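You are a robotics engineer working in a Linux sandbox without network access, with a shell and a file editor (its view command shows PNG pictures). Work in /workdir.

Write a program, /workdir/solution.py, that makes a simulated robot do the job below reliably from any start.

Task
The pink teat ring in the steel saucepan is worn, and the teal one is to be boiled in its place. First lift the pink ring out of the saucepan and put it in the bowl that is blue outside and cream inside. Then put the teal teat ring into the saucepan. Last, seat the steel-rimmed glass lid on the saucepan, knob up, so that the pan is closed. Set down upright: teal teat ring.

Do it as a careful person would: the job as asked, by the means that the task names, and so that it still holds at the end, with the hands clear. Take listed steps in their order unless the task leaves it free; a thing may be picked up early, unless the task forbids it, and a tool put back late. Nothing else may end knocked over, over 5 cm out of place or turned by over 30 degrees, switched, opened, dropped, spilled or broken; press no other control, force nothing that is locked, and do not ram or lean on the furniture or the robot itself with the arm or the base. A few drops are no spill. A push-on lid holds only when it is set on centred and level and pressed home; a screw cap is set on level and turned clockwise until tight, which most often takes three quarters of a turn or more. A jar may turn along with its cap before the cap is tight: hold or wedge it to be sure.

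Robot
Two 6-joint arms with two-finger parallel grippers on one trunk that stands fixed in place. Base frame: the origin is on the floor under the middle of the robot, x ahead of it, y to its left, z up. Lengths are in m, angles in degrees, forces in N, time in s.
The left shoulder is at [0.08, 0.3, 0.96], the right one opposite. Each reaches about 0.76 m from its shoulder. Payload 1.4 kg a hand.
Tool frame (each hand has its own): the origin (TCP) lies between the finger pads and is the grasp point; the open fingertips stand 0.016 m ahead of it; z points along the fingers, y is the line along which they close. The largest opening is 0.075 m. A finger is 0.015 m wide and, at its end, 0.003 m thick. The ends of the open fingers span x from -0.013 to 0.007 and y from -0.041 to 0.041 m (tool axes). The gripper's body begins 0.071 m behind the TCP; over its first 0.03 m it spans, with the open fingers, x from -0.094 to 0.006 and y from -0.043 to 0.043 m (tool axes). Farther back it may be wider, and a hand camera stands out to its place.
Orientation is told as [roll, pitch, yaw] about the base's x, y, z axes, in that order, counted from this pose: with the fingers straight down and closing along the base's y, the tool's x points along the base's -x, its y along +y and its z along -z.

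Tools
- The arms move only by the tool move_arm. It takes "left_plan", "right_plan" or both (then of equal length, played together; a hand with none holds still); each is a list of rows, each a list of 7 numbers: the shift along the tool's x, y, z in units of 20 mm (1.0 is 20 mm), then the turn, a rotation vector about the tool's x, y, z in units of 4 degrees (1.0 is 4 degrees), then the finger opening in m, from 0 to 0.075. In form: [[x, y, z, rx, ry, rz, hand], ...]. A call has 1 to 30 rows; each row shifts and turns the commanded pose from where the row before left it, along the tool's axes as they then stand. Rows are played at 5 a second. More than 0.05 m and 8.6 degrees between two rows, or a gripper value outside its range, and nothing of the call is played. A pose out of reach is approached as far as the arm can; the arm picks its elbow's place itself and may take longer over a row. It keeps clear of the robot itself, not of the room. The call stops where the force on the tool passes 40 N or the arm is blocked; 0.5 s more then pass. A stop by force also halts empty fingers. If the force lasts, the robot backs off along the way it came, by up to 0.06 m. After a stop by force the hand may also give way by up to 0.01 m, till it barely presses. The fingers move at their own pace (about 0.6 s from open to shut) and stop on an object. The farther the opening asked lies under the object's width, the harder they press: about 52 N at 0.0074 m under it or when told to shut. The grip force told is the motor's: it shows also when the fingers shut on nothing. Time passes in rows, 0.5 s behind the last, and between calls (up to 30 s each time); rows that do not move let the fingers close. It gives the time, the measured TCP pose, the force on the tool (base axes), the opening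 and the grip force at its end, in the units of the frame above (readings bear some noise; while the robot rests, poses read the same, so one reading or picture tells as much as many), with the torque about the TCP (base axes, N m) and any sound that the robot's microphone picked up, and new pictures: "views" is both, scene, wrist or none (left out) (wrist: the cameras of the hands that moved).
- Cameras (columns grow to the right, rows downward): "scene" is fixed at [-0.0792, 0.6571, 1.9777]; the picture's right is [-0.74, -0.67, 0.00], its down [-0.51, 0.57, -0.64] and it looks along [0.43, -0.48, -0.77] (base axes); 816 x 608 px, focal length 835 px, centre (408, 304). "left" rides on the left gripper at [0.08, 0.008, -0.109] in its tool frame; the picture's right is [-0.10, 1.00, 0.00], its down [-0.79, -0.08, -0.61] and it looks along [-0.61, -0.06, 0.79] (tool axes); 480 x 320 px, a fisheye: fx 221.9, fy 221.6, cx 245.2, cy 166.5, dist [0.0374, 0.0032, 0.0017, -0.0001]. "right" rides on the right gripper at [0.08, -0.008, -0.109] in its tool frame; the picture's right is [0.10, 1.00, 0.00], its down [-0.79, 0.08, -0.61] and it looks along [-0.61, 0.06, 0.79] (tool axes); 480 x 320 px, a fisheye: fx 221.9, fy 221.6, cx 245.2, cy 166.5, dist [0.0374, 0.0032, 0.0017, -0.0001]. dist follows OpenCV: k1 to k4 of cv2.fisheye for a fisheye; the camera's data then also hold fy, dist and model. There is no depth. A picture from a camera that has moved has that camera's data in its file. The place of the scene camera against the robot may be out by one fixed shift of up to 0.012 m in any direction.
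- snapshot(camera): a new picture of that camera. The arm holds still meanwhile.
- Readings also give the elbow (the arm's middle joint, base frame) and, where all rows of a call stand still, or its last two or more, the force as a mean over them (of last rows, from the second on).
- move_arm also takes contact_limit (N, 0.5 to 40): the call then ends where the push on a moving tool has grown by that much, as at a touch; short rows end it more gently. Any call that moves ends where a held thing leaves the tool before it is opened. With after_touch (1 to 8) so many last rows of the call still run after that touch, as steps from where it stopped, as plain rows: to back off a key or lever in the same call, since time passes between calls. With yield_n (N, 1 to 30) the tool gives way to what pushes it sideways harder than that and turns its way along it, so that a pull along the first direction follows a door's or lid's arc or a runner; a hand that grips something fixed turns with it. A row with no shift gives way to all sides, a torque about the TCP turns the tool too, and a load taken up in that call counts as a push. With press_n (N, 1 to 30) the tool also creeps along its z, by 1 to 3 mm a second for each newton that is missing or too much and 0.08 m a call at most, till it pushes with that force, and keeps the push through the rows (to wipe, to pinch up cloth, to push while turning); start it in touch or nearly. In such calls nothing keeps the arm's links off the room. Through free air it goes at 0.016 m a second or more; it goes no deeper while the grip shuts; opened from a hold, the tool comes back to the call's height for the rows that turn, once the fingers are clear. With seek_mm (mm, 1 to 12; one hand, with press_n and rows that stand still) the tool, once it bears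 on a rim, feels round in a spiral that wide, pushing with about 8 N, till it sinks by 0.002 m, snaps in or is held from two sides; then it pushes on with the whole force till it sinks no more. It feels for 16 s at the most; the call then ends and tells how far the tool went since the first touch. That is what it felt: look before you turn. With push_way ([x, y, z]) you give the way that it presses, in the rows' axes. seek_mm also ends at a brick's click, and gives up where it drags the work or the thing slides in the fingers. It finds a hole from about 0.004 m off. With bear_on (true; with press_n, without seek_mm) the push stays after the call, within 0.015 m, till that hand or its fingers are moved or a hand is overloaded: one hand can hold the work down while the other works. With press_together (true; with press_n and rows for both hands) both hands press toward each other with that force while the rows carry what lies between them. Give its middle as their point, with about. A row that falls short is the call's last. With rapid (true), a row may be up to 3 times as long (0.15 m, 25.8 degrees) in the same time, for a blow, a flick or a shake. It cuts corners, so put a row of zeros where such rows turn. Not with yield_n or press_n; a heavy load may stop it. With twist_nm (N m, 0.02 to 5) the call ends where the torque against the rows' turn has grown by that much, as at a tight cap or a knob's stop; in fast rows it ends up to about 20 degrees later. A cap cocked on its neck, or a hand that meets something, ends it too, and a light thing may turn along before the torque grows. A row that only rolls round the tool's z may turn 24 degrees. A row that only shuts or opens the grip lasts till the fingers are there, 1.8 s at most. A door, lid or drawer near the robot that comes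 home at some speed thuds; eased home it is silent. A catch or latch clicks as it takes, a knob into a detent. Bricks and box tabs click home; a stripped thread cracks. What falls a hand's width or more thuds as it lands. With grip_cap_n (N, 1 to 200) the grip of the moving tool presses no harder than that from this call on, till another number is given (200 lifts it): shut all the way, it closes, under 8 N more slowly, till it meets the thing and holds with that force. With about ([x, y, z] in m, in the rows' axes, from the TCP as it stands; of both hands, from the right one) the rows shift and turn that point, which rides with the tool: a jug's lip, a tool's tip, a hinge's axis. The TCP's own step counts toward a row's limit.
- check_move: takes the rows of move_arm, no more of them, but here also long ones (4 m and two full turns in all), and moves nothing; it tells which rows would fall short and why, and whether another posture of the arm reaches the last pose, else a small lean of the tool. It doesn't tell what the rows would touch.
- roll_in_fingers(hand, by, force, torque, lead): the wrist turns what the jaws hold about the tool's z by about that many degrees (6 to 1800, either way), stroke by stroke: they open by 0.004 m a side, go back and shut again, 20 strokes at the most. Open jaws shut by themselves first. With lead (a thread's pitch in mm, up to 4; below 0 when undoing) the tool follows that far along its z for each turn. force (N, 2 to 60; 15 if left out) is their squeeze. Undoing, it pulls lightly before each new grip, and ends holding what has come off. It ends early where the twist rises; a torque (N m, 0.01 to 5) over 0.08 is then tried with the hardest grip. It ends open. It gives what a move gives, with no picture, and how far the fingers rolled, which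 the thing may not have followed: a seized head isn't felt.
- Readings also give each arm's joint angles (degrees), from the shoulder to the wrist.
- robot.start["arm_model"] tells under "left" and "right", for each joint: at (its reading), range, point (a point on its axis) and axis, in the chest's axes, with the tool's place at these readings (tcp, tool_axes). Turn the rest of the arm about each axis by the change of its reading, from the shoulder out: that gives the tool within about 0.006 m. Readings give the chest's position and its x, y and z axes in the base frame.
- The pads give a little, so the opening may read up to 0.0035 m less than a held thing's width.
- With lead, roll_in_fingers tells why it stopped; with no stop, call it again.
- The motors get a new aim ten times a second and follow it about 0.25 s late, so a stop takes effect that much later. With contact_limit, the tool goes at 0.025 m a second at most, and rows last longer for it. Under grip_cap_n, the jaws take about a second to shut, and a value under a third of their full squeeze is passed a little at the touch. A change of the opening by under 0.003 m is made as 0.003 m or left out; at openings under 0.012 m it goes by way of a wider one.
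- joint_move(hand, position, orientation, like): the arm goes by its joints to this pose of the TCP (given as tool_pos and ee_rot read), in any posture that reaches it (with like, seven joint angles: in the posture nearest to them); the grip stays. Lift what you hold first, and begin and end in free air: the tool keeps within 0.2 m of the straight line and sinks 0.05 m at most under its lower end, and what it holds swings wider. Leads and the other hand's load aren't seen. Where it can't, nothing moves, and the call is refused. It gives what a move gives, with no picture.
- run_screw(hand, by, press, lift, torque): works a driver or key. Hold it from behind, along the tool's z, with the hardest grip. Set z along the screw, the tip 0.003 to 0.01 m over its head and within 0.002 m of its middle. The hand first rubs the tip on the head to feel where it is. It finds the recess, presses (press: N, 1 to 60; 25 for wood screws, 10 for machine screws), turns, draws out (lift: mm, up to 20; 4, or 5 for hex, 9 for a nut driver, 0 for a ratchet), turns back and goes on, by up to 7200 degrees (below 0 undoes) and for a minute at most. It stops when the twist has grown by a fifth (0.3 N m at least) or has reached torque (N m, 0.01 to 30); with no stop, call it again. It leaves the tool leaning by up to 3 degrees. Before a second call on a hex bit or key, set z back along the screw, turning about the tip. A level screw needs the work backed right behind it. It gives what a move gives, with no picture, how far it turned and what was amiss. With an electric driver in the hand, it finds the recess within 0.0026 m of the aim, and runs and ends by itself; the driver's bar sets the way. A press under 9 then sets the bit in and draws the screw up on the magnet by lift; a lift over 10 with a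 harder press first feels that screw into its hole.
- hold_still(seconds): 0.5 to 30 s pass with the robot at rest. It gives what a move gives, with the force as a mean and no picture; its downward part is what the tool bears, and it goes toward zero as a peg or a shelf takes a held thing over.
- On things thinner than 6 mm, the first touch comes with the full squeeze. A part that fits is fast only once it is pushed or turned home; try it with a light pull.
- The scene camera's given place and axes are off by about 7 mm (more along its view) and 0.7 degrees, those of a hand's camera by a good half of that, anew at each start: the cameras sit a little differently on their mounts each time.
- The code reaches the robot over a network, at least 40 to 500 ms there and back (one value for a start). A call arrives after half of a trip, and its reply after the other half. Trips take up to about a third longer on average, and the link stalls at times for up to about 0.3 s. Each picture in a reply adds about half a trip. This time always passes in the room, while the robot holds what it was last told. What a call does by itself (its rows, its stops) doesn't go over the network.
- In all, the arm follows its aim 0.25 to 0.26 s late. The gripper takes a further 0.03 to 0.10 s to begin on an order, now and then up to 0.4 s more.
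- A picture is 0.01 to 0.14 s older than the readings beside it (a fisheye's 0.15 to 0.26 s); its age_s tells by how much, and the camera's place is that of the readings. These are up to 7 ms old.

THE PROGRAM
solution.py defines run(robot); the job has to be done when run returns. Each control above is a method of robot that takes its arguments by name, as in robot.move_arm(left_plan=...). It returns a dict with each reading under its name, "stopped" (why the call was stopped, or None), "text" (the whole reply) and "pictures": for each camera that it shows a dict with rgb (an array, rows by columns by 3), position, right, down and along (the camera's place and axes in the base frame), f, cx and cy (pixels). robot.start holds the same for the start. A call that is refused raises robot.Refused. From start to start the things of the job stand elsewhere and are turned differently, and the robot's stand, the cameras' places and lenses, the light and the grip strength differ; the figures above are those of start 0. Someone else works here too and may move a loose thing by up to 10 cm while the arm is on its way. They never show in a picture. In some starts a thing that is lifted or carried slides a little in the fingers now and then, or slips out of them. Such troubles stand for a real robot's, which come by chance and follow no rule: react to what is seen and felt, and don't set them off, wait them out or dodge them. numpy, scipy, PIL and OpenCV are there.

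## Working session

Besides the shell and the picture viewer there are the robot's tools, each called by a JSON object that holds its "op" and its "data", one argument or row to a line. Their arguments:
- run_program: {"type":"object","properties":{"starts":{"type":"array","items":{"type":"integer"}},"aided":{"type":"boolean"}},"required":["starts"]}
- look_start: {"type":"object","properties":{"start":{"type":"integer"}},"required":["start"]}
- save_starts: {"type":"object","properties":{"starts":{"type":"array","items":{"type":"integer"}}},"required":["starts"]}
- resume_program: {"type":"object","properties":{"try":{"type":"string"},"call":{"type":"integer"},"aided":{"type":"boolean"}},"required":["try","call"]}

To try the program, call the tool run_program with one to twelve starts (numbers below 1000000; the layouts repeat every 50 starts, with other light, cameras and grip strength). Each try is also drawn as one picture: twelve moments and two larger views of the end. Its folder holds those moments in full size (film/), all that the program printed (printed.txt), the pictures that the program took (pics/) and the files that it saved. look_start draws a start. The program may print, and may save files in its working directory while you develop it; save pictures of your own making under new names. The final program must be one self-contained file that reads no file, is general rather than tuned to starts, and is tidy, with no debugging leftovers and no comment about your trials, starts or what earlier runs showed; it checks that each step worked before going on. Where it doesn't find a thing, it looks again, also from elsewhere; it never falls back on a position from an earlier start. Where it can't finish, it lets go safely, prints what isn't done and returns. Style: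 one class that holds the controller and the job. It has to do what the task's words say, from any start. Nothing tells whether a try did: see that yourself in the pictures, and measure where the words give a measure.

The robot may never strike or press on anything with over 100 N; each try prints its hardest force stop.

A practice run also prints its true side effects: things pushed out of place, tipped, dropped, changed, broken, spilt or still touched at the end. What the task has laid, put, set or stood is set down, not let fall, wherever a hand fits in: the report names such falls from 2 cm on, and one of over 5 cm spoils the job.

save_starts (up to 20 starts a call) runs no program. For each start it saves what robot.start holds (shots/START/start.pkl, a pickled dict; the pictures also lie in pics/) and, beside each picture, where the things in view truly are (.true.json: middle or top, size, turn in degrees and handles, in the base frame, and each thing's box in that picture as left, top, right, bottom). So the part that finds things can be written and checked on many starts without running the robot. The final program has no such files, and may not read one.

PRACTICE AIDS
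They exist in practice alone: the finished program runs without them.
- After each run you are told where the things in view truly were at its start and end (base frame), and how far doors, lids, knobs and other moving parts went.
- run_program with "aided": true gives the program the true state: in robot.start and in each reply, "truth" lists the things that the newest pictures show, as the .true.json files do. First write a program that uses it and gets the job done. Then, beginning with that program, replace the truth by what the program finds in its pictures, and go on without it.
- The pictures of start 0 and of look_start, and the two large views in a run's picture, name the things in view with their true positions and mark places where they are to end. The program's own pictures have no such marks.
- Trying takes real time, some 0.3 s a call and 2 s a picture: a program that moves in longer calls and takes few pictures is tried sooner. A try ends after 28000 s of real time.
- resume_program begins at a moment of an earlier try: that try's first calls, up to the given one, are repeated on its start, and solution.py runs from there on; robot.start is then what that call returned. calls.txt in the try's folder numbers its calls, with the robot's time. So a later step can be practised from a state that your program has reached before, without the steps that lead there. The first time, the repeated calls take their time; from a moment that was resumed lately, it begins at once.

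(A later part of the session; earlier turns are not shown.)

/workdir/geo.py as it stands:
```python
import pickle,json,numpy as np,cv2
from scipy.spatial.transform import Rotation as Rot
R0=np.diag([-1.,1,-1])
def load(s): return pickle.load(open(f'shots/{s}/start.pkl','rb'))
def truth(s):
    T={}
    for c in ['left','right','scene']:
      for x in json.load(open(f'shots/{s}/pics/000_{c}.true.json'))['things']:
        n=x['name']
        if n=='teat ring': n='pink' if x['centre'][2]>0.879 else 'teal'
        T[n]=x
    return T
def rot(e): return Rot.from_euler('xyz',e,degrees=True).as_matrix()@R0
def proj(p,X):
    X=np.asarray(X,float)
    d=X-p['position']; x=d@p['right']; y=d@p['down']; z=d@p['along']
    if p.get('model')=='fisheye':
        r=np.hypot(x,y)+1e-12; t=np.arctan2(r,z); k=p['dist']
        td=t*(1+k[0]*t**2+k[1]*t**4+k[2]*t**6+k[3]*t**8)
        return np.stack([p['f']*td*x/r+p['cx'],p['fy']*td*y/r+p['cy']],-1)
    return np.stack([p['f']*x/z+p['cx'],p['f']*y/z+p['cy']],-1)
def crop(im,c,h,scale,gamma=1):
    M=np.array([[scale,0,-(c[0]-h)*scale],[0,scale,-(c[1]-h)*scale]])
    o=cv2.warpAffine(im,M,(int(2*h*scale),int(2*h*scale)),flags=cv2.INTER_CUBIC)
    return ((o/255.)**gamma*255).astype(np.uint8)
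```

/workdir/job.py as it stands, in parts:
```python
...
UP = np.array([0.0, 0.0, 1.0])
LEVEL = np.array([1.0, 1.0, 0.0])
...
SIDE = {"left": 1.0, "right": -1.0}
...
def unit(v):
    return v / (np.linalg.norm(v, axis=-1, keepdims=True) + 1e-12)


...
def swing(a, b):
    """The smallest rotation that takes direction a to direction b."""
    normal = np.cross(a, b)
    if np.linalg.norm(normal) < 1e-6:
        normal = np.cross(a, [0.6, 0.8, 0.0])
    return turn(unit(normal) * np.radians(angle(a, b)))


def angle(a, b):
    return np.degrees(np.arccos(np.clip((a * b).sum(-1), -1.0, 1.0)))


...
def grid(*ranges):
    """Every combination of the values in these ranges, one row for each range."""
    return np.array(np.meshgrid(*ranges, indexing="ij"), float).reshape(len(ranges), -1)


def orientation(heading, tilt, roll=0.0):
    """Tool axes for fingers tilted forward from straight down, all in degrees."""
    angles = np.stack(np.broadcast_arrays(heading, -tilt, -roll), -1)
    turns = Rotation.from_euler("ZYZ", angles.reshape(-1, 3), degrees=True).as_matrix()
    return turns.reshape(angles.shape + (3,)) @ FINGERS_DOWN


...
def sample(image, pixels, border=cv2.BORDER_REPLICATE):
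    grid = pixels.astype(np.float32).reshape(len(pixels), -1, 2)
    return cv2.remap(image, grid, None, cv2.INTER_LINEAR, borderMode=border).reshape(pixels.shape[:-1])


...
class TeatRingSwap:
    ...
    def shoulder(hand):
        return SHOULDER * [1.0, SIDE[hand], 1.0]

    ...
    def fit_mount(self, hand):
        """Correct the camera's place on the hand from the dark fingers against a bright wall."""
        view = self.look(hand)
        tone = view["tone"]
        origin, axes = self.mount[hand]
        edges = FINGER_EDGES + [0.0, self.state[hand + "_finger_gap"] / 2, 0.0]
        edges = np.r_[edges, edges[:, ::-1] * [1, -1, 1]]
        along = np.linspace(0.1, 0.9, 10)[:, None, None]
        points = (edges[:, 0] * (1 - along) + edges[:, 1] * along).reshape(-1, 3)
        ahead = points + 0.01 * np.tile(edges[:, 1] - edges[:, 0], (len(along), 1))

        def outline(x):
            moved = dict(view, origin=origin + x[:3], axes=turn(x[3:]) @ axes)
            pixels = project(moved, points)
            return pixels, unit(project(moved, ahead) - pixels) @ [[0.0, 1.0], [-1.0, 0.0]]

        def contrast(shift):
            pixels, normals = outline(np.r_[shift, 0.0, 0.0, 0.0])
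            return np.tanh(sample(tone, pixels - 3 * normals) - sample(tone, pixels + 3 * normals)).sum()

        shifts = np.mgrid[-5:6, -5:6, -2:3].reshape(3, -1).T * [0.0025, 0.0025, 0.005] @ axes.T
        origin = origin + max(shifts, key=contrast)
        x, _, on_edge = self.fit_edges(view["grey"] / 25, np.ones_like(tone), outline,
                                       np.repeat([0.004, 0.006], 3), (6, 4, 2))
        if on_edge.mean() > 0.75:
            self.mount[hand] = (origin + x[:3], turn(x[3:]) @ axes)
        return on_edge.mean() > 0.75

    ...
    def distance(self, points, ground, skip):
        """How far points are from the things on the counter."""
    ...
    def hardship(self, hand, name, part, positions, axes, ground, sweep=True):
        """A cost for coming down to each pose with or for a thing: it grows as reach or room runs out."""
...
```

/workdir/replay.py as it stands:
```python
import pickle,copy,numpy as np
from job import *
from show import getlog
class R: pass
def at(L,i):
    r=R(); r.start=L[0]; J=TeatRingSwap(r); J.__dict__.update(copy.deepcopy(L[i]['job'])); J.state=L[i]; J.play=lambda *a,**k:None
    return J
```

```bash
cd /workdir && sed -n 420,800p job.py
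```

```text
        cells = int((within + radius) / cell) + 10
        grid = np.mgrid[-cells:cells + 1, -cells:cells + 1] * cell
        plane = near + np.dstack([*grid, 0 * grid[0] + height]) @ swing(UP, axis).T
        pixels = project(view, plane)
        slope = np.array(np.gradient(blur(sample(view["tone"], pixels), 1.3)))
        slope *= sample(view["clear"], pixels, cv2.BORDER_CONSTANT) / (np.hypot(*slope) + 0.12)
        offsets = np.mgrid[-60:61, -60:61] * cell
        distance = np.hypot(*offsets) + 1e-9
        outward = offsets / distance
        above = (view["origin"] - plane[0, 0]) @ axis
        guesses = []
        for scale in np.arange(0.85, 1.16, 0.03):
            if abs(above / scale - above) > 0.035:
                continue
            bands = np.array([-sign * np.exp(-0.5 * ((distance - r * scale) / 0.0015) ** 2) for r, _, sign in RIMS[name]])
            # Squared slopes ignore which side is brighter, so that glare beside a rim does not hide it.
            kernels = np.r_[outward * bands.sum(0), squared(outward) * np.abs(bands).sum(0)] / np.abs(bands).sum()
            score = sum(cv2.filter2D(s, -1, k.astype(np.float32), borderType=cv2.BORDER_CONSTANT)
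                        for s, k in zip(np.r_[slope, squared(slope)], kernels))
            peak = (score == cv2.dilate(score, square(15))) & (np.hypot(*grid) < within)
            guesses += [(value, view["origin"] + (point - view["origin"]) / scale - axis * height)
                        for value, point in zip(score[peak], plane[peak])]
        fits = []
        for _, guess in sorted(guesses, key=lambda g: -g[0])[:8]:
            fits.append(self.fit_rim(view, name, guess, axis))
            if fits[-1][2] > 0.8 and self.could_be(view, name, *fits[-1][:2]):
                break
        return fits

    def could_be(self, view, name, foot, axis):
        """Whether a round edge at this pose can be the named thing, by its height, place and colours."""
        height = foot[2] - WORKSPACE[2]
        if name == "lid":
            by_pan = "pan" in self.place and np.linalg.norm((foot - self.place["pan"])[:2]) < 0.18
            if by_pan and (self.vessel_of(foot) == "pan" or angle(axis, UP) > 12):
                return 0.01 < height < LID_SEAT + 0.035 and angle(axis, UP) < 65
            return abs(height) < 0.035 and angle(axis, UP) < 20
        if abs(height) > 0.035 or angle(axis, UP) > 12 or self.vessel_of(foot) not in (None, name):
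            return False
        if name == "pan" or name in self.place:
            return True
        radius, height, _ = RIMS[name][0]
        inside, outside = (np.median(sample(view["grey"], project(view, foot + UP * height + circle(40) * radius * r)))
                           for r in (0.8, 1.2))
        wall = [foot + circle(60) * radius * r + UP * height * z for r, z in ((1.0, 0.95), (0.95, 0.7), (0.85, 0.45))]
        red, green, blue = np.moveaxis(view["colour"], -1, 0)
        blueness = sample((blue - np.maximum(red, green)) / (view["grey"] + 15), project(view, np.array(wall)))
        return inside > 1.3 * outside and (blueness > 0.2).mean() > 0.04

    @staticmethod
    def collar_blobs(view, name, shade=SHADES[0]):
        """The patches of a collar's colour, the most colourful first, each as a soft mask."""
        rgb = view["colour"]
        hue = cv2.cvtColor(rgb / 255, cv2.COLOR_RGB2HSV)[..., 0]
        chroma = rgb @ np.float32(COLOURS[name][1])
        purity = chroma / (view["grey"] + 15) * (np.abs((hue - COLOURS[name][0] + 180) % 360 - 180) < 22)
        purity *= cv2.dilate(view["clear"], square(3))
        strength = purity * chroma  # far lower in the collar's reflections than in its own shade
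        core = (purity > 0.15) & (strength > shade * cv2.dilate(strength, square(61)))
        core = cv2.morphologyEx(core.astype(np.uint8), cv2.MORPH_OPEN, square(3))
        count, labels = cv2.connectedComponents(cv2.dilate(core, square(3)))
        soft = np.clip(1.2 * chroma / np.maximum(cv2.dilate(chroma, square(5)), 6) - 0.15, 0, 1)
        soft = np.maximum(soft, cv2.erode(core, square(5)))
        weight = np.bincount(labels.ravel(), (core * purity ** 3 * view["clear"]).ravel(), count)
        return [soft * (labels == i) for i in np.argsort(-weight)[:5] if weight[i] > 0.15]

    @staticmethod
    def fit_ring(view, blob, foot, axis, spread, mirrored=False):
        """Fit a ring's outline to a patch of colour: foot, axis and their overlap from 0 to 1.

        spread is how far the guess may be out: in x, y and z, in its lean and square to that.
        """
        rows, columns = np.nonzero(blob)
        stride = 1 + len(rows) // 2000
        rows, columns = np.mgrid[max(rows.min() - 8, 0):min(rows.max() + 9, blob.shape[0]):stride,
                                 max(columns.min() - 8, 0):min(columns.max() + 9, blob.shape[1]):stride]
        keep = view["clear"][rows, columns] > 0.5
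        rows, columns = rows[keep], columns[keep]
        ways = circle(32)[:, :2].T
        extents, seen = np.c_[columns, rows] @ ways, blob[rows, columns]
        parts = [np.concatenate([circle(24) * r + UP * (z - 0.01) for r, z in part]) for part in RING_PARTS + RING_DOUBTS]
        frame = Rotation.from_euler("ZY", [np.arctan2(axis[1], axis[0]), np.radians(angle(axis, UP))]).as_matrix()
        middle, spread = foot + 0.01 * axis, np.array(spread)

        def drawn(x, softness):
            axes = frame @ turn([x[4], x[3], 0.0])
            cover = []
            for part in parts:
                hull = (project(view, middle + x[:3] + part @ axes.T) @ ways).max(0)
                cover.append(0.5 - 0.5 * np.tanh((extents - hull).max(1) / softness))
            flange, collar, dome, tip, hollow, image = cover
            facing = (view["origin"] - middle) @ axes[:, 2] / 0.02
            solid = np.maximum(flange, collar) * (1 - np.clip(facing, 0, 1) * np.maximum(dome, tip))
            solid += np.maximum(seen - solid, 0) * image * mirrored
            return solid + (seen - solid) * hollow * np.clip(-facing, 0, 1)

        x = np.zeros(5)
        for softness in (3.0, 1.3):
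            x = least_squares(lambda x: np.r_[drawn(x, softness) - seen, 0.7 * x / spread], x,
                              x_scale=[0.002, 0.002, 0.002, 0.1, 0.1], max_nfev=15, ftol=1e-3).x
        cover = drawn(x, 1.3)
        axis = frame @ turn([x[4], x[3], 0.0]) @ UP
        # A sliver fits any pose, so the overlap counts against a fair part of the collar's whole size.
        whole = 0.0009 * (view["focal"][0] / np.linalg.norm(middle + x[:3] - view["origin"]) / stride) ** 2
        overlap = np.minimum(cover, seen).sum() / max(np.maximum(cover, seen).sum(), 0.5 * whole)
        return middle + x[:3] - 0.01 * axis, axis, overlap

    @staticmethod
    def teat_shows(view, foot, axis):
        """How clearly the amber teat is seen where a ring's pose puts it: 1 surely, -1 surely not."""
        red, green, blue = np.moveaxis(view["colour"], -1, 0)
        amber = (np.minimum(red, green) - blue) / (view["grey"] + 15)
        teat = project(view, foot + np.linspace(0.025, 0.047, 6)[:, None] * axis)
        around = project(view, foot + 0.02 * axis + circle(24) @ view["axes"].T * 0.045)
        shown = sample(view["clear"], teat, cv2.BORDER_CONSTANT) > 0.5
        if (view["origin"] - foot) @ axis < 0.02:
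            collar = np.r_[circle(16) * 0.023, circle(16) * 0.021 + UP * 0.02] @ swing(UP, axis).T
            hull = cv2.convexHull(project(view, foot + collar).astype(np.float32))
            shown &= [cv2.pointPolygonTest(hull, tuple(pixel), False) < 0 for pixel in teat]
        marks = np.clip((sample(amber, teat) - np.median(sample(amber, around))) / 0.05 - 1, -1, 1)
        return (marks * shown).sum() / max(shown.sum(), 3)

    # ------------------------------------------------------------------ finding things

    def see_rim(self, view, name, within, any_lean=False):
        """Update the place of the pan, the bowl or the lid from a picture."""
        near, fits = self.place.get(name, WORKSPACE), []
        self.dbg = 0
        if view["origin"][2] < near[2] + RIMS[name][0][1] + 0.02:
            return False
        if name in self.place:
            foot, axis, score = self.fit_rim(view, name, near, self.axis[name])
            if angle(axis, self.axis[name]) < 8 and np.linalg.norm(foot - near) < 0.015:
                fits.append((foot, axis, score + 0.1 * (np.linalg.norm(foot - near) < 0.006)))
        if not fits or fits[0][2] < (0.65 if name == "lid" else 0.85):
            fits += self.find_rim(view, name, near, within, self.axis[name] if name in self.place else UP)
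        if any_lean:
            for tilt, count, height in LID_LEANS:
                for axis in leaning(np.radians(tilt), count):
                    fits += self.find_rim(view, name, self.place["pan"] + UP * height, 0.17, axis)
        fits = [fit for fit in fits if fit[2] > 0.49 and self.could_be(view, name, *fit[:2])]
        if fits:
            self.place[name], self.axis[name], self.dbg = max(fits, key=lambda fit: fit[2])
            if name == "pan":
                self.see_handle(view)
        return bool(fits)

    def see_handle(self, view):
        """Note where round the pan a bright bar shows; a view from above counts for more than a flat one."""
        ways = circle(len(self.handle))[:, None]
        middle = self.place["pan"] + ways * PAN_HANDLE[:, :1] + UP * PAN_HANDLE[:, 1:]
        left, on, right = (project(view, middle + side * np.cross(UP, ways)) for side in (-0.02, 0.0, 0.02))
        contrast = sample(view["tone"], on) - np.maximum(sample(view["tone"], left), sample(view["tone"], right))
        shown = np.clip(contrast, 0, 1) * sample(view["clear"], on, cv2.BORDER_CONSTANT)
        self.handle = np.maximum(self.handle, (shown * unit(view["origin"] - middle)[..., 2]).mean(1))

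    def level(self, hand, view, name):
        """Take the hand's error of orientation from the rim of a thing that stands level."""
        position, axes = self.pose(hand)
        fix = swing(self.axis[name], UP)
        self.lean[hand] = self.read_axes(hand).T @ fix @ axes
        view["origin"], view["axes"] = position + fix @ (view["origin"] - position), fix @ view["axes"]
        self.place[name], self.axis[name] = position + fix @ (self.place[name] - position), UP

    def vessel_of(self, point):
        for name in FLOORS:
            if name in self.place and np.linalg.norm((point - self.place[name])[:2]) < RIMS[name][0][0]:
                return name
        return None

    def regions(self, view, sights):
        """Which pixels show the inside of each vessel, and which the counter (under None)."""
        regions = {None: view["clear"]}
        across_x, across_y = np.moveaxis(sights[..., :2] / np.minimum(sights[..., 2:], -0.01), -1, 0).astype(np.float32)
        for vessel in FLOORS.keys() & self.place.keys():
            for radius, height in np.linspace([FEET[vessel], 0.0], RIMS[vessel][0][:2], 8):
                x, y, z = np.float32(self.place[vessel] + UP * height - view["origin"])
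                off_middle = np.hypot(across_x * z - x, across_y * z - y)
                regions[None] = regions[None] * (off_middle > radius)
            regions[vessel] = view["clear"] * (off_middle < radius - 0.002)
        return regions

    def ring_poses(self, view, sights, blob, vessel, near, within, axes):
        """The poses in which a ring in a vessel, or on the counter, explains a patch: score, foot, axis."""
        floor = self.place.get(vessel or "pan", WORKSPACE)[2] + FLOORS.get(vessel, 0.0)
        sight, fits = unit(np.tensordot(blob * view["clear"], sights)), []
        for axis in axes:
            rest, upright = floor + dip("ring", axis), angle(axis, UP) < 1
            # Only from near does the ring's size tell its height better than the floor under it does.
            distance, doubt = sight @ (near - view["origin"]), 0.02
            if vessel or distance > 0.27 or np.linalg.norm(view["origin"] + sight * distance - near) > 0.02:
                distance = (rest + 0.011 * axis[2] - view["origin"][2]) / min(sight[2], -0.05)
                doubt = 0.0002 if vessel or distance > 0.27 else doubt
            middle = view["origin"] + sight * distance
            if np.linalg.norm(middle - near) > within + 0.02:
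                break
            spread = [0.05, 0.05, doubt, 0.002, 0.002 if upright else 0.4]
            if vessel and not upright:  # it may lean on the wall
                spread[2:4] = 0.001, 0.05
            mirrored = upright and sight[2] > -0.33
            foot, found, overlap = self.fit_ring(view, blob, middle - 0.011 * axis, axis, spread, mirrored)
            shows = self.teat_shows(view, foot, found)
            self.trace.append((round(angle(found, UP)), round(np.degrees(np.arctan2(found[1], found[0]))), round(float(overlap), 2), round(float(shows), 2), round((foot[2] - rest) * 1000), round(float(distance), 2)))
            if overlap + 0.1 * max(shows, 0) > 0.68 and abs(foot[2] - rest) < 0.04:
                fits.append((overlap + 0.18 * shows + 0.04 * upright, foot, UP if upright else found))
                if upright and overlap > 0.8 and shows > 0.6:
                    break
        return fits

    def see_ring(self, view, name, within, any_lean=True):
        """Update the pose of a ring that stands or lies on the counter, in the pan or in the bowl."""
        near = self.place[name] + 0.01 * self.axis[name] if name in self.place else WORKSPACE + 0.01 * UP
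        axes = [UP, *leaning(RING_LYING, 8)] if any_lean else [self.axis[name]]
        sights = rays(view)
        regions = self.regions(view, sights)
        fits = []
        for shade in SHADES:
            for blob in self.collar_blobs(dict(view, clear=sum(regions.values())), name, shade):
                vessel = max(regions, key=lambda key: (blob * regions[key]).sum())
                poses = self.ring_poses(dict(view, clear=regions[vessel]), sights, blob, vessel, near, within, axes)
                fits += poses
                if poses:
                    break
            if any(score > 1.03 for score, _, _ in fits):
                break
        if fits:
            self.dbg, self.place[name], self.axis[name] = max(fits, key=lambda fit: fit[0])
        return bool(fits)

    def see_held(self, hand, view, afresh=False):
        """Measure how the held thing sits in the fingers and mask it out."""
        name, foot, axis = self.held
        position, axes = self.pose(hand)
        foot, axis = position + axes @ foot, axes @ axis
        if name in RIMS:
            fits = [self.fit_rim(view, name, foot, axis, (first, 8, 4, 2)) for first in (8, 20)]
        else:
            spread = [0.01, 0.01, 0.01, 0.3, 0.3]
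            fits = [self.fit_ring(view, blob, foot, axis, spread) for blob in self.collar_blobs(view, name)]
        fits = [fit for fit in fits if fit[2] > (0.3 if name in RIMS else 0.8)]
        if fits:
            found, axis, score = max(fits, key=lambda fit: fit[2])
            # A ring slides across the line of sight; its apparent size only changes with the light.
            sight = unit(found - view["origin"]) * (name in COLOURS and not afresh)
            foot = found - sight * ((found - foot) @ sight)
            self.held = name, axes.T @ (foot - position), axes.T @ axis
            print("  held", np.round((foot + axis * GRIPS[self.part][0] - position) @ axes * 1000, 1), np.round(axis @ axes * 57, 1), "s%.2f" % score, self.state[hand + "_finger_gap"])
        else:
            print("  held not seen")
        frame = swing(UP, axis)
        if name in RIMS:
            band = [project(view, foot + (circle(60) * r + UP * 0.01) @ frame.T) for r in (0.093, 0.076)]
            cv2.fillPoly(view["clear"], [edge.astype(np.int32) for edge in band], 0)
        else:
            body = np.r_[circle(16) * 0.025, circle(16) * 0.022 + UP * 0.02, [UP * 0.055]] @ frame.T
            cv2.fillConvexPoly(view["clear"], cv2.convexHull(project(view, foot + body).astype(np.int32)), 0)

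    def see(self, hand, name, any_lean=False):
        """Look for a thing with a hand's camera from where the hand is."""
        view = self.look(hand)
        if self.held:
            self.see_held(hand, view)
        rim = name if name in RIMS else self.vessel_of(self.place[name])
        if rim:
            before = self.place[rim]
            if self.see_rim(view, rim, 0.15):
                if rim != "lid" or self.lid_lies_flat():
                    self.level(hand, view, rim)
                if rim == name:
                    return True
                self.place[name] = self.place[name] + self.place[rim] - before
        return name in COLOURS and self.see_ring(view, name, 0.15, any_lean)

    def lid_lies_flat(self):
        return self.place["lid"][2] < WORKSPACE[2] + 0.035 and angle(self.axis["lid"], UP) < 7

    def survey(self):
        """Find what stands on the counter in the fixed camera's picture."""
        view = self.overview()
        for name in RIMS:
            self.see_rim(view, name, 0.55)
        self.see_ring(view, "teal", 0.55)

    def go_and_face(self, hand, point, ground, roll=0.0):
        """Move so that the hand's camera has a point in the clear part of its picture.

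        A rolled hand looks more steeply into a vessel. A hand that holds something keeps its tilt.
        """
        choices = orientation(self.heading(hand, point), np.arange(24.0, 70.0, 2.0), roll)
        for axes in [self.carriage] if self.held else choices:
            camera = axes @ self.mount[hand][0]
            sight = axes @ [-0.34, -0.6 * axes[2, 1], 1.0]
            sight[2] = min(sight[2], -0.4)
            position = point - camera + sight * (ground + TRAVEL_HEIGHT + camera[2] - point[2]) / sight[2]
            if self.spare_reach(hand, position, axes) > 0.012:
                break
        if np.linalg.norm(position - self.pose(hand)[0]) > 0.03 or np.abs(axes - self.pose(hand)[1]).max() > 0.2:
            self.travel(hand, position, axes)

    def confirm(self, hand, name):
        """Look at a thing where it was last seen, from several sides if need be, until two looks agree."""
        rolls = [0.0, 75.0 * SIDE[hand], -75.0 * SIDE[hand]]
        for _ in range(8):
            before, axis = self.place[name], self.axis[name]
            rim = name if name in RIMS else self.vessel_of(before)
            point = self.place[rim] + UP * RIMS[rim][0][1] if rim else before + axis * 0.03
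            self.go_and_face(hand, point, self.ground(name), rolls[0])
            seen = self.see(hand, name, any_lean=True)
            print("locate", name, rolls[0], seen, "s%.2f" % (self.dbg if seen else 0), np.round((self.place[name] - before) * 1000, 1), np.round(self.axis[name], 2))
            if seen and np.linalg.norm(self.place[name] - before) < 0.003 and angle(self.axis[name], axis) < 8:
                return True
            rolls = rolls if seen else rolls[1:]
            if not rolls:
                break
        return False

    def expect(self, name, vessel):
        """Have the next look for a thing begin at the middle of a vessel."""
        self.place[name], self.axis[name] = self.place[vessel] + UP * self.rest_height(name, vessel), UP

    def spot(self, view, name):
        """Search a whole picture for a thing."""
        self.place.pop(name, None)
        if name in COLOURS:
            return self.see_ring(view, name, 0.55)
        by_pan = name == "lid" and "pan" in self.place
        return self.see_rim(view, name, 0.55) or by_pan and self.see_rim(view, name, 0.55, any_lean=True)

    def locate(self, hand, name):
        """Find a thing: where it was, in the fixed camera's picture, in the vessels, or on the counter."""
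        if name in self.place and self.confirm(hand, name):
            return
        if not self.held:
            self.rest(hand)
        if self.spot(self.overview(), name) and self.confirm(hand, name):
            return
        for vessel in FLOORS if name in COLOURS else ():
            if vessel in self.place and self.place[vessel][1] * SIDE[hand] > -0.15:
                self.expect(name, vessel)
                if self.confirm(hand, name):
                    return
        for x, y, roll in SEARCH:
            self.go_and_face(hand, np.array([x, y * SIDE[hand], WORKSPACE[2]]), WORKSPACE[2], roll * SIDE[hand])
            if self.spot(self.look(hand), name) and self.confirm(hand, name):
                return
        raise Unfinished(f"the {name} was not found")

    # ------------------------------------------------------------------ choosing a pose

    def distance(self, points, ground, skip):
        """How far points are from the things on the counter."""
        height = points[..., 2] - ground
        distance = np.full(height.shape, 1.0)
        for name in self.place.keys() - {skip}:
            offset = points[..., :2] - self.place[name][:2]
            radius = np.linalg.norm(offset, axis=-1)
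            for inner, outer, top in HOOPS[name]:
                across = np.maximum(radius - outer, inner - radius if inner else -1.0)
                over = height - top
                outside = np.hypot(np.maximum(across, 0), np.maximum(over, 0))
                distance = np.minimum(distance, outside + np.minimum(np.maximum(across, over), 0))
            if name == "pan":
                way = circle(len(self.handle))[self.handle.argmax(), :2]
                along = np.clip(offset @ way, *PAN_HANDLE[[0, -1], 0])[..., None]
                aside = np.linalg.norm(offset - along * way, axis=-1)
                distance = np.minimum(distance, np.hypot(aside, height - PAN_HANDLE[:, 1].mean()) - 0.014)
        return distance

    def clearance(self, hand, positions, axes, opening, ground, skip):
        """The least room between the hand and what is around it along each path."""
        fingers = FINGER_BALLS + [0.0, opening / 2, 0.0, 0.0, 0.0]
        balls = np.r_[fingers, fingers * [1, -1, 1, 1, 1], HAND_BALLS * [1, SIDE[hand], 1, 1, 1]]
        points = positions[:, :, None] + (balls[:, :3] @ axes.transpose(0, 2, 1))[:, None]
        distance = np.minimum(self.distance(points, ground, skip), points[..., 2] - ground)
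        return ((distance - balls[:, 3]) * balls[:, 4]).min((1, 2))

    @staticmethod
    def above(position, axes, height, sweep=True):
        """The point at a height on the way down to a pose."""
        forward = axes[..., 2] * LEVEL
        forward = forward / np.maximum(np.linalg.norm(forward, axis=-1, keepdims=True), 0.45)
```

```bash
cd /workdir && sed -n 800,1160p job.py; cat wrapper.py; cat dev.py
```

```text
        forward = forward / np.maximum(np.linalg.norm(forward, axis=-1, keepdims=True), 0.45)
        return position + UP * height - sweep * forward * np.interp(height, *DESCENT)

    def gate(self, position, axes, ground, sweep=True):
        return self.above(position, axes, max(ground + TRAVEL_HEIGHT - position[2], 0.0), sweep)

    def hardship(self, hand, name, part, positions, axes, ground, sweep=True):
        """A cost for coming down to each pose with or for a thing: it grows as reach or room runs out."""
        rise = np.maximum(ground + TRAVEL_HEIGHT - positions[:, None, 2:], 0.0)
        path = self.above(positions[:, None], axes[:, None], rise * np.array([[0.0, 0.12, 0.3, 0.52, 1.0]]).T, sweep)
        reach = self.spare_reach(hand, path, axes[:, None]).min(1)
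        room, able = np.zeros(len(reach)), reach > 0.001
        room[able] = self.clearance(hand, path[able], axes[able], GRIPS[part][1], ground, name)
        cost = (np.maximum(0.016 - reach, 0) / 0.0025) ** 2 + (np.maximum(0.018 - room, 0) / 0.002) ** 2
        self.dbg = reach, room
        return np.where(room > 0.001, cost, np.inf)

    def grip_point(self, name, part):
        return self.place[name] + self.axis[name] * GRIPS[part][0]

    def plan_grasp(self, hand, name, vessel):
        """How to take a standing thing so that it can also be set down in or on a vessel: cost, part, axes."""
        part = "knob" if name == "lid" else "teat"
        veer, tilt, roll = grid([-90, -65, -40, *range(-20, 21, 10), 40, 65, 90], range(10, 81, 2), range(-45, 46, 5))
        cost = tilt / 10 + np.abs(veer) / 8 + 25.0 * (np.abs(veer) > 20) + (roll / 8) ** 2
        goal = self.place[vessel] + UP * (self.rest_height(name, vessel) + GRIPS[part][0])
        axes = orientation(self.heading(hand, goal) + np.clip(veer, -20, 20), tilt, roll)
        later = self.hardship(hand, name, part, goal - axes @ BITE, axes, self.ground(vessel), name != "lid")
        cost += np.minimum(later, 60.0 if name == "lid" else 6.0)
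        axes = swing(UP, self.axis[name]) @ orientation(self.heading(hand, self.place[name]) + veer, tilt, roll)
        cost += self.hardship(hand, name, part, self.grip_point(name, part) - axes @ BITE, axes, self.ground(name))
        best = cost.argmin()
        print(name, "plan", veer[best], tilt[best], roll[best], "cost %.1f reach %.4f room %.4f" % (cost[best], self.dbg[0][best], self.dbg[1][best]))
        return cost[best], part, axes[best]

    def plan_rescue(self, hand, name, part):
        """How to take a lying ring so that the hand can turn it as near upright as may be: cost, part, axes."""
        axis = self.axis[name]
        twist, spread, side = np.mgrid[-30:31:6, 60:171:4, -1:2:2].reshape(3, -1, 1).astype(float)
        across = Rotation.from_rotvec(axis * np.radians(twist)).apply(unit(np.cross(UP, axis)))
        back = np.cos(np.radians(spread)) * axis + np.sin(np.radians(spread)) * np.cross(axis, across)
        axes = np.stack([np.cross(back, side * across), side * across, -back], -1)
        cost = self.hardship(hand, name, part, self.grip_point(name, part) - axes @ BITE, axes, self.ground(name))
        # Near the counter the hand can lean farther onto its camera's side than onto the other.
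        left_over = np.maximum(spread[:, 0] - np.where(axis @ axes[..., 0].T < 0, 52.0, 43.0), 0.0)
        if name == "teal":
            cost += np.where(left_over < SELF_RIGHTING, (left_over / 10) ** 2, 40.0)
        cost += (twist[:, 0] / 10) ** 2 + angle(back, UP) / 15 + 12.0 * (part == "dome")
        best = cost.argmin()
        print(name, "rescue plan", part, twist[best], spread[best], "left", left_over[best], "cost %.1f reach %.4f room %.4f" % (cost[best], self.dbg[0][best], self.dbg[1][best]))
        return cost[best], part, axes[best]

    def end_pose(self, seat, axes):
        """Where the hand is when the thing in it touches down on a point."""
        name, foot, axis = self.held
        axis = axes @ axis
        return seat + UP * dip(name, axis)[..., None] - axes @ foot - 0.012 * axis * LEVEL

    def plan_release(self, hand, vessel):
        """The tool axes that stand the held thing as upright in or on a vessel as reach and room allow."""
        name, _, axis = self.held
        veer, tilt, roll = np.mgrid[-20:21:10, 10:81:2, -70:71:5].reshape(3, -1).astype(float)
        axes = orientation(self.heading(hand, self.place[vessel]) + veer, tilt, roll)
        positions = self.end_pose(self.place[vessel] + UP * self.rest_height(name, vessel), axes)
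        cost = self.hardship(hand, name, self.part, positions, axes, self.ground(vessel), name != "lid")
        off = angle(axes @ axis, UP)
        cost += (off / 2) ** 2 if name == "lid" else (np.minimum(off, 55) / 8) ** 2
        cost += np.abs(veer) / 8 + np.abs(roll) / 50
        i = cost.argmin(); print(name, "release", veer[i], tilt[i], roll[i], "cost %.1f reach %.4f room %.4f" % (cost[i], self.dbg[0][i], self.dbg[1][i]), "off %.1f" % off[i])
        return axes[cost.argmin()]

    def plan_standing(self, hand):
        """A free point of the counter and the tool axes for standing the held ring up there.

        A ring that this grip cannot right is laid so that the next grip can.
        """
        name, _, axis = self.held
        ground, was = self.ground(name), self.place[name]
        steps = np.mgrid[-2:8, -2:8, 0:1].reshape(3, -1).T * [0.03, 0.03 * SIDE[hand], 0.0]
        spots = self.place["pan"] + [0.0, 0.1 * SIDE[hand], 0.0] + steps
        spots = np.r_[spots, was + np.mgrid[-1:2, -1:2, 0:1].reshape(3, -1).T * 0.03] * LEVEL + UP * ground
        free = self.distance(spots + UP * 0.005, ground, name)
        axes = orientation(self.heading(hand, spots)[:, None], np.array([24.0, 36.0, 48.0]))
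        next_grasp = [self.hardship(hand, name, "teat", spots + UP * 0.05, axes[:, i], ground) for i in range(3)]
        worth = np.minimum(np.min(next_grasp, 0), 30.0) + (np.maximum(0.07 - free, 0) / 0.012) ** 2
        worth += np.linalg.norm(spots - was, axis=1) / 0.08
        spots, worth = spots[free > 0.03], worth[free > 0.03]
        heading, tilt = np.mgrid[0:360:15, -50:63:4].reshape(2, -1).astype(float)
        index, turned = np.mgrid[:len(spots), :len(tilt)].reshape(2, -1)
        spots, axes = spots[index], orientation(heading, tilt)[turned]
        off = angle(axes @ axis, UP)
        outward = (spots - self.shoulder(hand)) * LEVEL
        awkward = 40 * np.maximum((axes @ axis * unit(outward)).sum(1) + 0.2, 0) + (np.maximum(off - 120, 0) / 5) ** 2
        awkward += (np.maximum(np.linalg.norm(outward, axis=1) - 0.42, 0) / 0.03) ** 2
        cost = worth[index] + np.where(off < SELF_RIGHTING + 5, (off / 8) ** 2, 70 + awkward)
        cost += self.hardship(hand, name, self.part, self.end_pose(spots, axes), axes, ground)
        i = cost.argmin(); print(name, "standing plan", np.round(spots[i], 3), heading[turned[i]], tilt[turned[i]], "cost %.1f reach %.4f room %.4f" % (cost[i], self.dbg[0][i], self.dbg[1][i]), "off %.1f" % off[i])
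        return spots[cost.argmin()], axes[cost.argmin()]

    def ground(self, name):
        """The height of the counter under a thing."""
        if name in FLOORS:
            return self.place[name][2]
        vessel = self.vessel_of(self.place[name])
        if vessel or (name == "lid" and not self.lid_lies_flat()):
            return self.place.get(vessel or "pan", WORKSPACE)[2]
        return self.place[name][2] - dip(name, self.axis[name])

    @staticmethod
    def rest_height(name, vessel):
        return LID_SEAT if name == "lid" else FLOORS[vessel]

    # ------------------------------------------------------------------ the steps

    def rest(self, hand):
        self.travel(hand, np.array([0.26, 0.33 * SIDE[hand], 1.05]), orientation(8 * SIDE[hand], 25.0))

    def prepare(self):
        """Raise the hands, find the things and calibrate the hand cameras."""
        for hand in SIDE:
            self.move(hand, self.pose(hand)[0] + UP * 0.15, orientation(0.0, 24.0))
            self.rest(hand)
        self.survey()
        for hand in SIDE:
            for tilt in (58.0, 70.0, 80.0):
                self.move(hand, np.array([0.40, 0.25 * SIDE[hand], 1.15]), orientation(-8 * SIDE[hand], tilt))
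                if self.fit_mount(hand):
                    break
            self.rest(hand)

    def choose_grip(self, hand, name, vessel):
        """Settle by which part to take a thing: the tool axes for it, or None where it is out of reach."""
        if angle(self.axis[name], UP) < 70:
            plans = [self.plan_grasp(hand, name, vessel)]
        else:
            plans = [self.plan_rescue(hand, name, part) for part in ("collar", "dome")]
        cost, self.part, axes = min(plans, key=lambda plan: plan[0])
        self.grip[hand] = GRIPS[self.part][1]
        return axes if np.isfinite(cost) else None

    def approach(self, hand, name, vessel, axes):
        """Bring the open fingers round a thing, looking on the way; False if that went amiss."""
        sightings, axis = 0, self.axis[name]
        for step, height in enumerate((0.07, 0.07, 0.042, 0.018, 0.002, 0.0, 0.0, 0.0, 0.0)):
            before = self.place[name]
            if step == 1:  # from near, the thing may turn out too far off for these axes
                if self.spare_reach(hand, self.grip_point(name, self.part) - axes @ BITE, axes) > 0.011:
                    continue
                axes = self.choose_grip(hand, name, vessel)
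                if axes is None:
                    return False
            target = self.above(self.grip_point(name, self.part) - axes @ BITE, axes, height)
            if height:
                there = self.move(hand, target, axes if height > 0.05 else None, pace=0.015)
            else:
                there = self.nudge(hand, target - self.pose(hand)[0])
            if not there:
                return False
            seen = self.see(hand, name)
            sightings += seen
            position, axes = self.pose(hand)
            print(name, height, seen, "s%.2f" % (self.dbg if seen else 0), np.round((self.place[name] - before) * 1000, 1), np.round(self.axis[name], 2), "err", np.round((position - target) * 1000, 1))
            if np.linalg.norm(self.place[name] - before) > 0.02 or angle(self.axis[name], axis) > 20:
                return False
            if not (seen or self.vessel_of(before) or height > 0.05 or sightings > 1):
                return False
            error = axes.T @ (self.grip_point(name, self.part) - position) - BITE
            if height < 0.01: print("NOTE", name, "final", np.round(error * 1000, 1))
            if np.abs(error[:2]).max() < 0.003 and error[2] < 0.0035:
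                break
        return np.abs(error).max() < 0.005

    def lift(self, hand, ground):
        """Rise to the travelling height: straight up with a thing in hand, as far as the arm reaches."""
        position, axes = self.pose(hand)
        for sweep in (0.0, 0.35, 0.7, 1.0) if self.held else (1.0,):
            top = self.gate(position, axes, ground, sweep)
            if self.spare_reach(hand, top, axes) > 0.01:
                break
        self.move(hand, top, pace=0.015)

    def let_go(self, hand, ground):
        self.held = None
        self.set_grip(hand, np.clip(self.state[hand + "_finger_gap"] + 0.015, GRIPS[self.part][1], OPEN))
        self.lift(hand, ground)

    def grasp(self, hand, name):
        """Shut the fingers on a thing."""
        self.set_grip(hand, 0.0, grip_cap_n=40 if name == "lid" else 15)
        position, axes = self.pose(hand)
        foot, axis = self.place[name], self.axis[name]
        self.held = name, axes.T @ (foot - position), axes.T @ axis
        self.taken = foot - UP * dip(name, axis) + 0.012 * axis * LEVEL, axes

    def holds_well(self, hand):
        """Look whether the thing in hand lies between the pads by the part that was meant."""
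        view = self.look(hand)
        if not self.held:
            return False
        self.see_held(hand, view, afresh=True)
        _, foot, axis = self.held
        height, _, least, greatest = GRIPS[self.part]
        x, _, z = foot + axis * height
        greatest += 0.008 * max(abs(axis[1]) - 0.2, 0) / 0.6  # pads that cross a part aslant stay wider
        firm = least < self.state[hand + "_finger_gap"] < greatest and -0.011 < x < 0.009 and z < 0.0135
        if not firm: print("NOTE not firm", round(x, 4), round(z, 4), self.state[hand + "_finger_gap"])
        return firm

    def pick(self, hand, name, vessel, choosy):
        """Take a thing and lift it; False if it is not in hand afterwards."""
        axes, ground = self.choose_grip(hand, name, vessel), self.ground(name)
        if axes is None:
            return False
        if not self.travel(hand, self.gate(self.grip_point(name, self.part) - axes @ BITE, axes, ground), axes):
            return False
        if not self.approach(hand, name, vessel, axes):
            self.lift(hand, ground)
            return False
        self.grasp(hand, name)
        if not self.holds_well(hand) and (choosy or not self.held):
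            self.let_go(hand, ground)
            return False
        self.lift(hand, ground)
        if not self.holds_well(hand) and choosy and self.held:
            self.set_down(hand, *(self.plan_standing(hand) if name == "teal" else self.taken))
        return self.held is not None

    def touch_down(self, hand, seat, heights, sweep=True):
        """Lower the held thing through these heights and on until it rests on a point."""
        for height in (*heights, -0.003, -0.003):
            axes = self.pose(hand)[1]
            end = self.end_pose(seat, axes)
            target = self.above(end, axes, height, sweep)
            if not self.move(hand, target, pace=0.01) or not self.held:
                return False
            print("down", height, "err", np.round((self.pose(hand)[0] - target) * 1000, 1))
            if height < 0 and self.pose(hand)[0][2] < end[2] + 0.001:
                break
        return True

    def lower(self, hand, vessel):
        """Carry the held thing down until it rests in or on a vessel; False if that went amiss."""
        name = self.held[0]
        axes = self.plan_release(hand, vessel)
        sightings = 0
        for height in (0.05, 0.05, 0.05) if name == "lid" else (0.13, 0.07, 0.042):
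            if angle(axes @ self.held[2], UP) < 6:
                axes = swing(axes @ self.held[2], UP) @ axes
            before = self.place[vessel]
            target = self.above(self.end_pose(before + UP * self.rest_height(name, vessel), axes), axes, height, name != "lid")
            if name == "lid" and sightings:
                target[2] = max(target[2], self.pose(hand)[0][2])
            if not self.move(hand, target, axes, pace=0.02) or not self.held:
                return False
            seen = self.see(hand, vessel)
            sightings += seen
            shift = np.linalg.norm(self.place[vessel] - before)
            print("put", height, seen, "s%.2f" % (self.dbg if seen else 0), np.round((self.place[vessel] - before) * 1000, 1), "err", np.round((self.pose(hand)[0] - target) * 1000, 1))
            if not (self.held and sightings) or shift > 0.015:
                return False
            if name == "lid" and seen and shift < 0.005:
                break
        seat = self.place[vessel] + UP * self.rest_height(name, vessel)
        return self.touch_down(hand, seat, (0.028, 0.012) if name == "lid" else (0.018,), name != "lid")

    def set_down(self, hand, seat, axes):
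        """Set the held thing down on a point short of its place, to be taken again."""
        name, _, axis = self.held
        self.place[name], self.axis[name] = seat + UP * dip(name, axes @ axis), axes @ axis
        ground = self.ground(name)
        self.travel(hand, self.gate(self.end_pose(seat, axes), axes, ground), axes)
        if self.held:
            self.touch_down(hand, seat, (0.07, 0.04, 0.018))
        self.let_go(hand, ground)

    def put(self, hand, vessel):
        """Set the held thing down in or on a vessel; False if it went anywhere else."""
        name = self.held[0]
        for attempt in range(5):
            self.carriage = self.plan_release(hand, vessel)
            if name == "teal" and angle(self.carriage @ self.held[2], UP) > SELF_RIGHTING + 5:
                self.set_down(hand, *self.plan_standing(hand))
                return False
            if attempt > 1:
                self.locate(hand, vessel)
            if self.held and self.lower(hand, vessel):
                self.let_go(hand, self.ground(vessel))
                self.expect(name, vessel)
                return True
            self.lift(hand, self.ground(vessel))
            if not self.held:
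                return False
        self.set_down(hand, *self.taken)
        return False

    def is_placed(self, name, vessel):
        offset = self.place[name] - self.place[vessel] - UP * self.rest_height(name, vessel)
        print("check", name, np.round(offset * 1000, 1), "%.1f" % angle(self.axis[name], UP))
        if name == "lid":
            return np.linalg.norm(offset) < 0.01 and angle(self.axis[name], UP) < 3
        return self.vessel_of(self.place[name]) == vessel and (name == "pink" or angle(self.axis[name], UP) < 20)

    def transfer(self, hand, name, vessel):
        """Take a thing to its place until it has been set down there and is seen to be there."""
        set_down = False
        for attempts_left in range(11, -1, -1):
            self.set_grip(hand, GRIPS["knob" if name == "lid" else "teat"][1])
            self.locate(hand, name)
            if self.is_placed(name, vessel) and (set_down or attempts_left < 5):
                return
            set_down = attempts_left and self.pick(hand, name, vessel, attempts_left > 6) and self.put(hand, vessel)
        raise Unfinished(f"the {name} could not be set down in its place")

    def clear_pan(self, hand):
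        self.locate(hand, "bowl")
        self.locate(hand, "pan")
        self.expect("pink", "pan")
        self.transfer(hand, "pink", "bowl")

    def fill_pan(self, hand):
        self.locate(hand, "pan")
        self.locate(hand, "lid")
        self.transfer(hand, "teal", "pan")

    def close_pan(self, hand):
        self.transfer(hand, "lid", "pan")

    def run(self):
        steps = [
            ("right", self.clear_pan, "put the pink ring into the bowl"),
            ("left", self.fill_pan, "stand the teal ring in the saucepan"),
            ("left", self.close_pan, "seat the lid on the saucepan"),
        ]
        hand = "right"
        try:
            self.prepare()
            while steps:
                if hand != steps[0][0]:
                    self.rest(hand)
                hand, step, _ = steps[0]
                step(hand)
                steps.pop(0)
        except (Unfinished, self.robot.Refused) as trouble:
            print(f"Stopped: {trouble}. Not done: {'; '.join(words for _, _, words in steps)}.")
            if self.held:
                self.set_down(hand, *self.taken)
        self.rest(hand)
import sys; sys.path.insert(0,'/workdir')
import importlib,job,dev; importlib.reload(job); importlib.reload(dev)
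from job import *
import contextlib,traceback
def run(robot):
    r=dev.Spy(robot); J=r.job=TeatRingSwap(r)
    with open('out.txt','w') as f, contextlib.redirect_stdout(f):
        try: J.run()
        except Exception: print(traceback.format_exc())
        finally: r.save()
import pickle,sys,os,json,traceback,numpy as np
class Spy:
    """wraps the robot and logs every call; can open the fingers mid-move to practise the recovery from a slip"""
    def __init__(s,robot):
        s.r=robot; s.start=robot.start; s.Refused=robot.Refused; s.log=[dict(robot.start,call='start')]; s.job=None
        n=os.getcwd().split('start')[-1].split('_')[0].split('/')[0]
        s.drop=json.load(open('/workdir/drops.json')).get(n)
    def __getattr__(s,n):
        f=getattr(s.r,n)
        def g(**k):
            j=s.job
            fr=[x.name for x in traceback.extract_stack() if x.filename.endswith('job.py')]
            key=[a for a in k if a.endswith('_plan')]
            if s.drop and n=='move_arm' and j.held and j.held[0]==s.drop[0] and s.drop[1] in fr and 'move' in fr and len(k[key[0]])>3:
                rows=np.array(k[key[0]]); way=np.cumsum(np.linalg.norm(rows[:,:3],axis=1)); i=int(np.searchsorted(way,s.drop[2]*way[-1]))
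                rows=rows[:i+1]; rows[-1,:6]*=1-(way[i]-s.drop[2]*way[-1])/max(np.linalg.norm(rows[-1,:3]),1e-6)
                f(**{key[0]:rows.tolist()+[[0]*6+[.075 if s.drop[0]=='lid' else .03]]*3}); r=dict(f(**{key[0]:[[0]*7]*4}),stopped='forced: the held thing left the tool')
                print('NOTE forced drop',s.drop,r[key[0][:-5]+'_tool_pos']); s.drop=None
            else: r=f(**k)
            e=dict(r,call=n,args=k,stack=fr)
            if j is not None: e['job']=pickle.loads(pickle.dumps({a:b for a,b in j.__dict__.items() if a not in('robot','state','dbg')}))
            s.log.append(e)
            if r.get('stopped'): print('STOPPED',len(s.log)-1,r['stopped'])
            if r.get('pictures') and r.get('truth') and j is not None and s.verbose:
                print('   #%d'%(len(s.log)-1),'; '.join('%s t%d'%(np.round(x['centre'],3),x['tilt']) for x in r['truth'] if x['name'] in('teat ring','saucepan lid') and x['tilt']>3))
            return r
        return g
    verbose=False
    def save(s): pickle.dump(s.log,open('log.pkl','wb'))
```

```bash
cd /workdir && cp job.py v8.py && python - <<'E'
import re
s=open('job.py').read()
def rep(a,b,n=1):
    global s
    assert s.count(a)==n,(a,s.count(a))
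    s=s.replace(a,b)
rep('''    grid = pixels.astype(np.float32).reshape(len(pixels), -1, 2)
    return cv2.remap(image, grid, None,''','''    table = pixels.astype(np.float32).reshape(len(pixels), -1, 2)
    return cv2.remap(image, table, None,''')
rep('''        grid = np.mgrid[-cells:cells + 1, -cells:cells + 1] * cell
        plane = near + np.dstack([*grid, 0 * grid[0] + height]) @ swing(UP, axis).T''','''        spread = np.mgrid[-cells:cells + 1, -cells:cells + 1] * cell
        plane = near + np.dstack([*spread, 0 * spread[0] + height]) @ swing(UP, axis).T''')
rep("(np.hypot(*grid) < within)","(np.hypot(*spread) < within)")
rep("shifts = np.mgrid[-5:6, -5:6, -2:3].reshape(3, -1).T * [0.0025, 0.0025, 0.005] @ axes.T","shifts = grid(range(-5, 6), range(-5, 6), range(-2, 3)).T * [0.0025, 0.0025, 0.005] @ axes.T")
rep("np.mgrid[-30:31:6, 60:171:4, -1:2:2].reshape(3, -1, 1).astype(float)","grid(range(-30, 31, 6), range(60, 171, 4), [-1, 1])[..., None]")
rep("np.mgrid[-20:21:10, 10:81:2, -70:71:5].reshape(3, -1).astype(float)","grid(range(-20, 21, 10), range(10, 81, 2), range(-70, 71, 5))")
a=s.index("        steps = np.mgrid[-2:8, -2:8, 0:1]")
b=s.index("        cost = worth[index]")
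s=s[:a]+'''        spots = self.place["pan"] + grid(range(-2, 8), range(1, 12), [0]).T * [0.03, 0.03 * SIDE[hand], 0.0]
        spots = spots * LEVEL + UP * ground
        free = self.distance(spots + UP * 0.005, ground, name)
        axes = orientation(self.heading(hand, spots)[:, None], np.array([24.0, 36.0, 48.0]))
        next_grasp = [self.hardship(hand, name, "teat", spots + UP * 0.05, axes[:, i], ground) for i in range(3)]
        worth = np.minimum(np.min(next_grasp, 0), 30.0) + (np.maximum(0.07 - free, 0) / 0.012) ** 2
        worth += np.linalg.norm(spots - was, axis=1) / 0.08
        spots, worth = spots[free > 0.03], worth[free > 0.03]
        heading, tilt = grid(range(0, 360, 15), range(-50, 63, 4))
        index, turned = np.indices((len(spots), len(tilt))).reshape(2, -1)
        spots, axes = spots[index], orientation(heading, tilt)[turned]
        off = angle(axes @ axis, UP)
        # A lying ring is best taken with its teat toward the arm's shoulder.
        aside = angle(unit(axes @ axis * LEVEL), unit((self.shoulder(hand) - spots) * LEVEL))
        awkward = (aside / 15) ** 2 + (np.maximum(off - 120, 0) / 5) ** 2
'''+s[b:]
open('job.py','w').write(s)
E
sed -n '/def plan_standing/,/def ground/p' job.py; cat t_res.py; cat brief.py
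```

```text
    def plan_standing(self, hand):
        """A free point of the counter and the tool axes for standing the held ring up there.

        A ring that this grip cannot right is laid so that the next grip can.
        """
        name, _, axis = self.held
        ground, was = self.ground(name), self.place[name]
        spots = self.place["pan"] + grid(range(-2, 8), range(1, 12), [0]).T * [0.03, 0.03 * SIDE[hand], 0.0]
        spots = spots * LEVEL + UP * ground
        free = self.distance(spots + UP * 0.005, ground, name)
        axes = orientation(self.heading(hand, spots)[:, None], np.array([24.0, 36.0, 48.0]))
        next_grasp = [self.hardship(hand, name, "teat", spots + UP * 0.05, axes[:, i], ground) for i in range(3)]
        worth = np.minimum(np.min(next_grasp, 0), 30.0) + (np.maximum(0.07 - free, 0) / 0.012) ** 2
        worth += np.linalg.norm(spots - was, axis=1) / 0.08
        spots, worth = spots[free > 0.03], worth[free > 0.03]
        heading, tilt = grid(range(0, 360, 15), range(-50, 63, 4))
        index, turned = np.indices((len(spots), len(tilt))).reshape(2, -1)
        spots, axes = spots[index], orientation(heading, tilt)[turned]
        off = angle(axes @ axis, UP)
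        # A lying ring is best taken with its teat toward the arm's shoulder.
        aside = angle(unit(axes @ axis * LEVEL), unit((self.shoulder(hand) - spots) * LEVEL))
        awkward = (aside / 15) ** 2 + (np.maximum(off - 120, 0) / 5) ** 2
        cost = worth[index] + np.where(off < SELF_RIGHTING + 5, (off / 8) ** 2, 70 + awkward)
        cost += self.hardship(hand, name, self.part, self.end_pose(spots, axes), axes, ground)
        i = cost.argmin(); print(name, "standing plan", np.round(spots[i], 3), heading[turned[i]], tilt[turned[i]], "cost %.1f reach %.4f room %.4f" % (cost[i], self.dbg[0][i], self.dbg[1][i]), "off %.1f" % off[i])
        return spots[cost.argmin()], axes[cost.argmin()]

    def ground(self, name):
from replay import *
import geo,io,contextlib,time
r=R(); r.start=geo.load(0); J=TeatRingSwap(r)
J.place={'pan':np.array([.55,-.3,.85])}; J.axis={'pan':UP}; J.handle[0]=1
for d in (.36,.42,.48,.54,.6,.66,.7):
    row=[]
    for a in range(0,360,30):
        ax=np.array([np.cos(np.radians(a))*np.sin(RING_LYING),np.sin(np.radians(a))*np.sin(RING_LYING),np.cos(RING_LYING)])
        J.axis['teal']=ax; J.place['teal']=np.array([.06+d,.3,.85+dip('teal',ax)])
        f=io.StringIO()
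        with contextlib.redirect_stdout(f): c=J.plan_rescue('left','teal','collar')[0]
        row.append('%3.0f/%2.0f'%(min(c,999),float(f.getvalue().split('left')[1].split()[0])))
    print(d,' '.join(row))
import glob,sys,os,re
n=sys.argv[1]
for d in sorted(glob.glob(f'runs/{n}_*'),key=lambda x:int(x.split('start')[1])):
    if len(sys.argv)>2 and d.split('start')[1] not in sys.argv[2:]: continue
    t=open(d+'/out.txt').read().split('\n'); o=[]
    for l in t:
        l=re.sub(r'\s+',' ',l).replace('[ ','[')
        if m:=re.match(r'(\w+) (rescue |standing )?plan (.*?) cost (\S+)',l): o.append(f'\n   {m[1]} {m[2] or ""}<{m[3]} c{m[4]}>')
        elif m:=re.match(r'NOTE \w+ final (.*)',l): o.append(re.sub(r'(-?\d+\.\d*)',lambda k:str(round(float(k[1]))),m[1]).replace(' ]',']'))
        elif l.startswith('NOTE') : o.append(l[5:])
        elif l.startswith(('STOP','Stopped','Traceback')) or 'Error' in l: o.append(l[:60])
        elif m:=re.match(r' held \[(.*?)\].* (\S+)$',l):
            if len(o) and 'H' not in ''.join(o[-2:]) or (len(o)>1 and 'H' not in o[-2] and 'H' in o[-1]): o.append('H(%s;%s)'%(','.join(str(round(float(v))) for v in m[1].split()),m[2]))
    print('==',d[5:],' '.join(o)[:int(os.environ.get('W',900))])
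```

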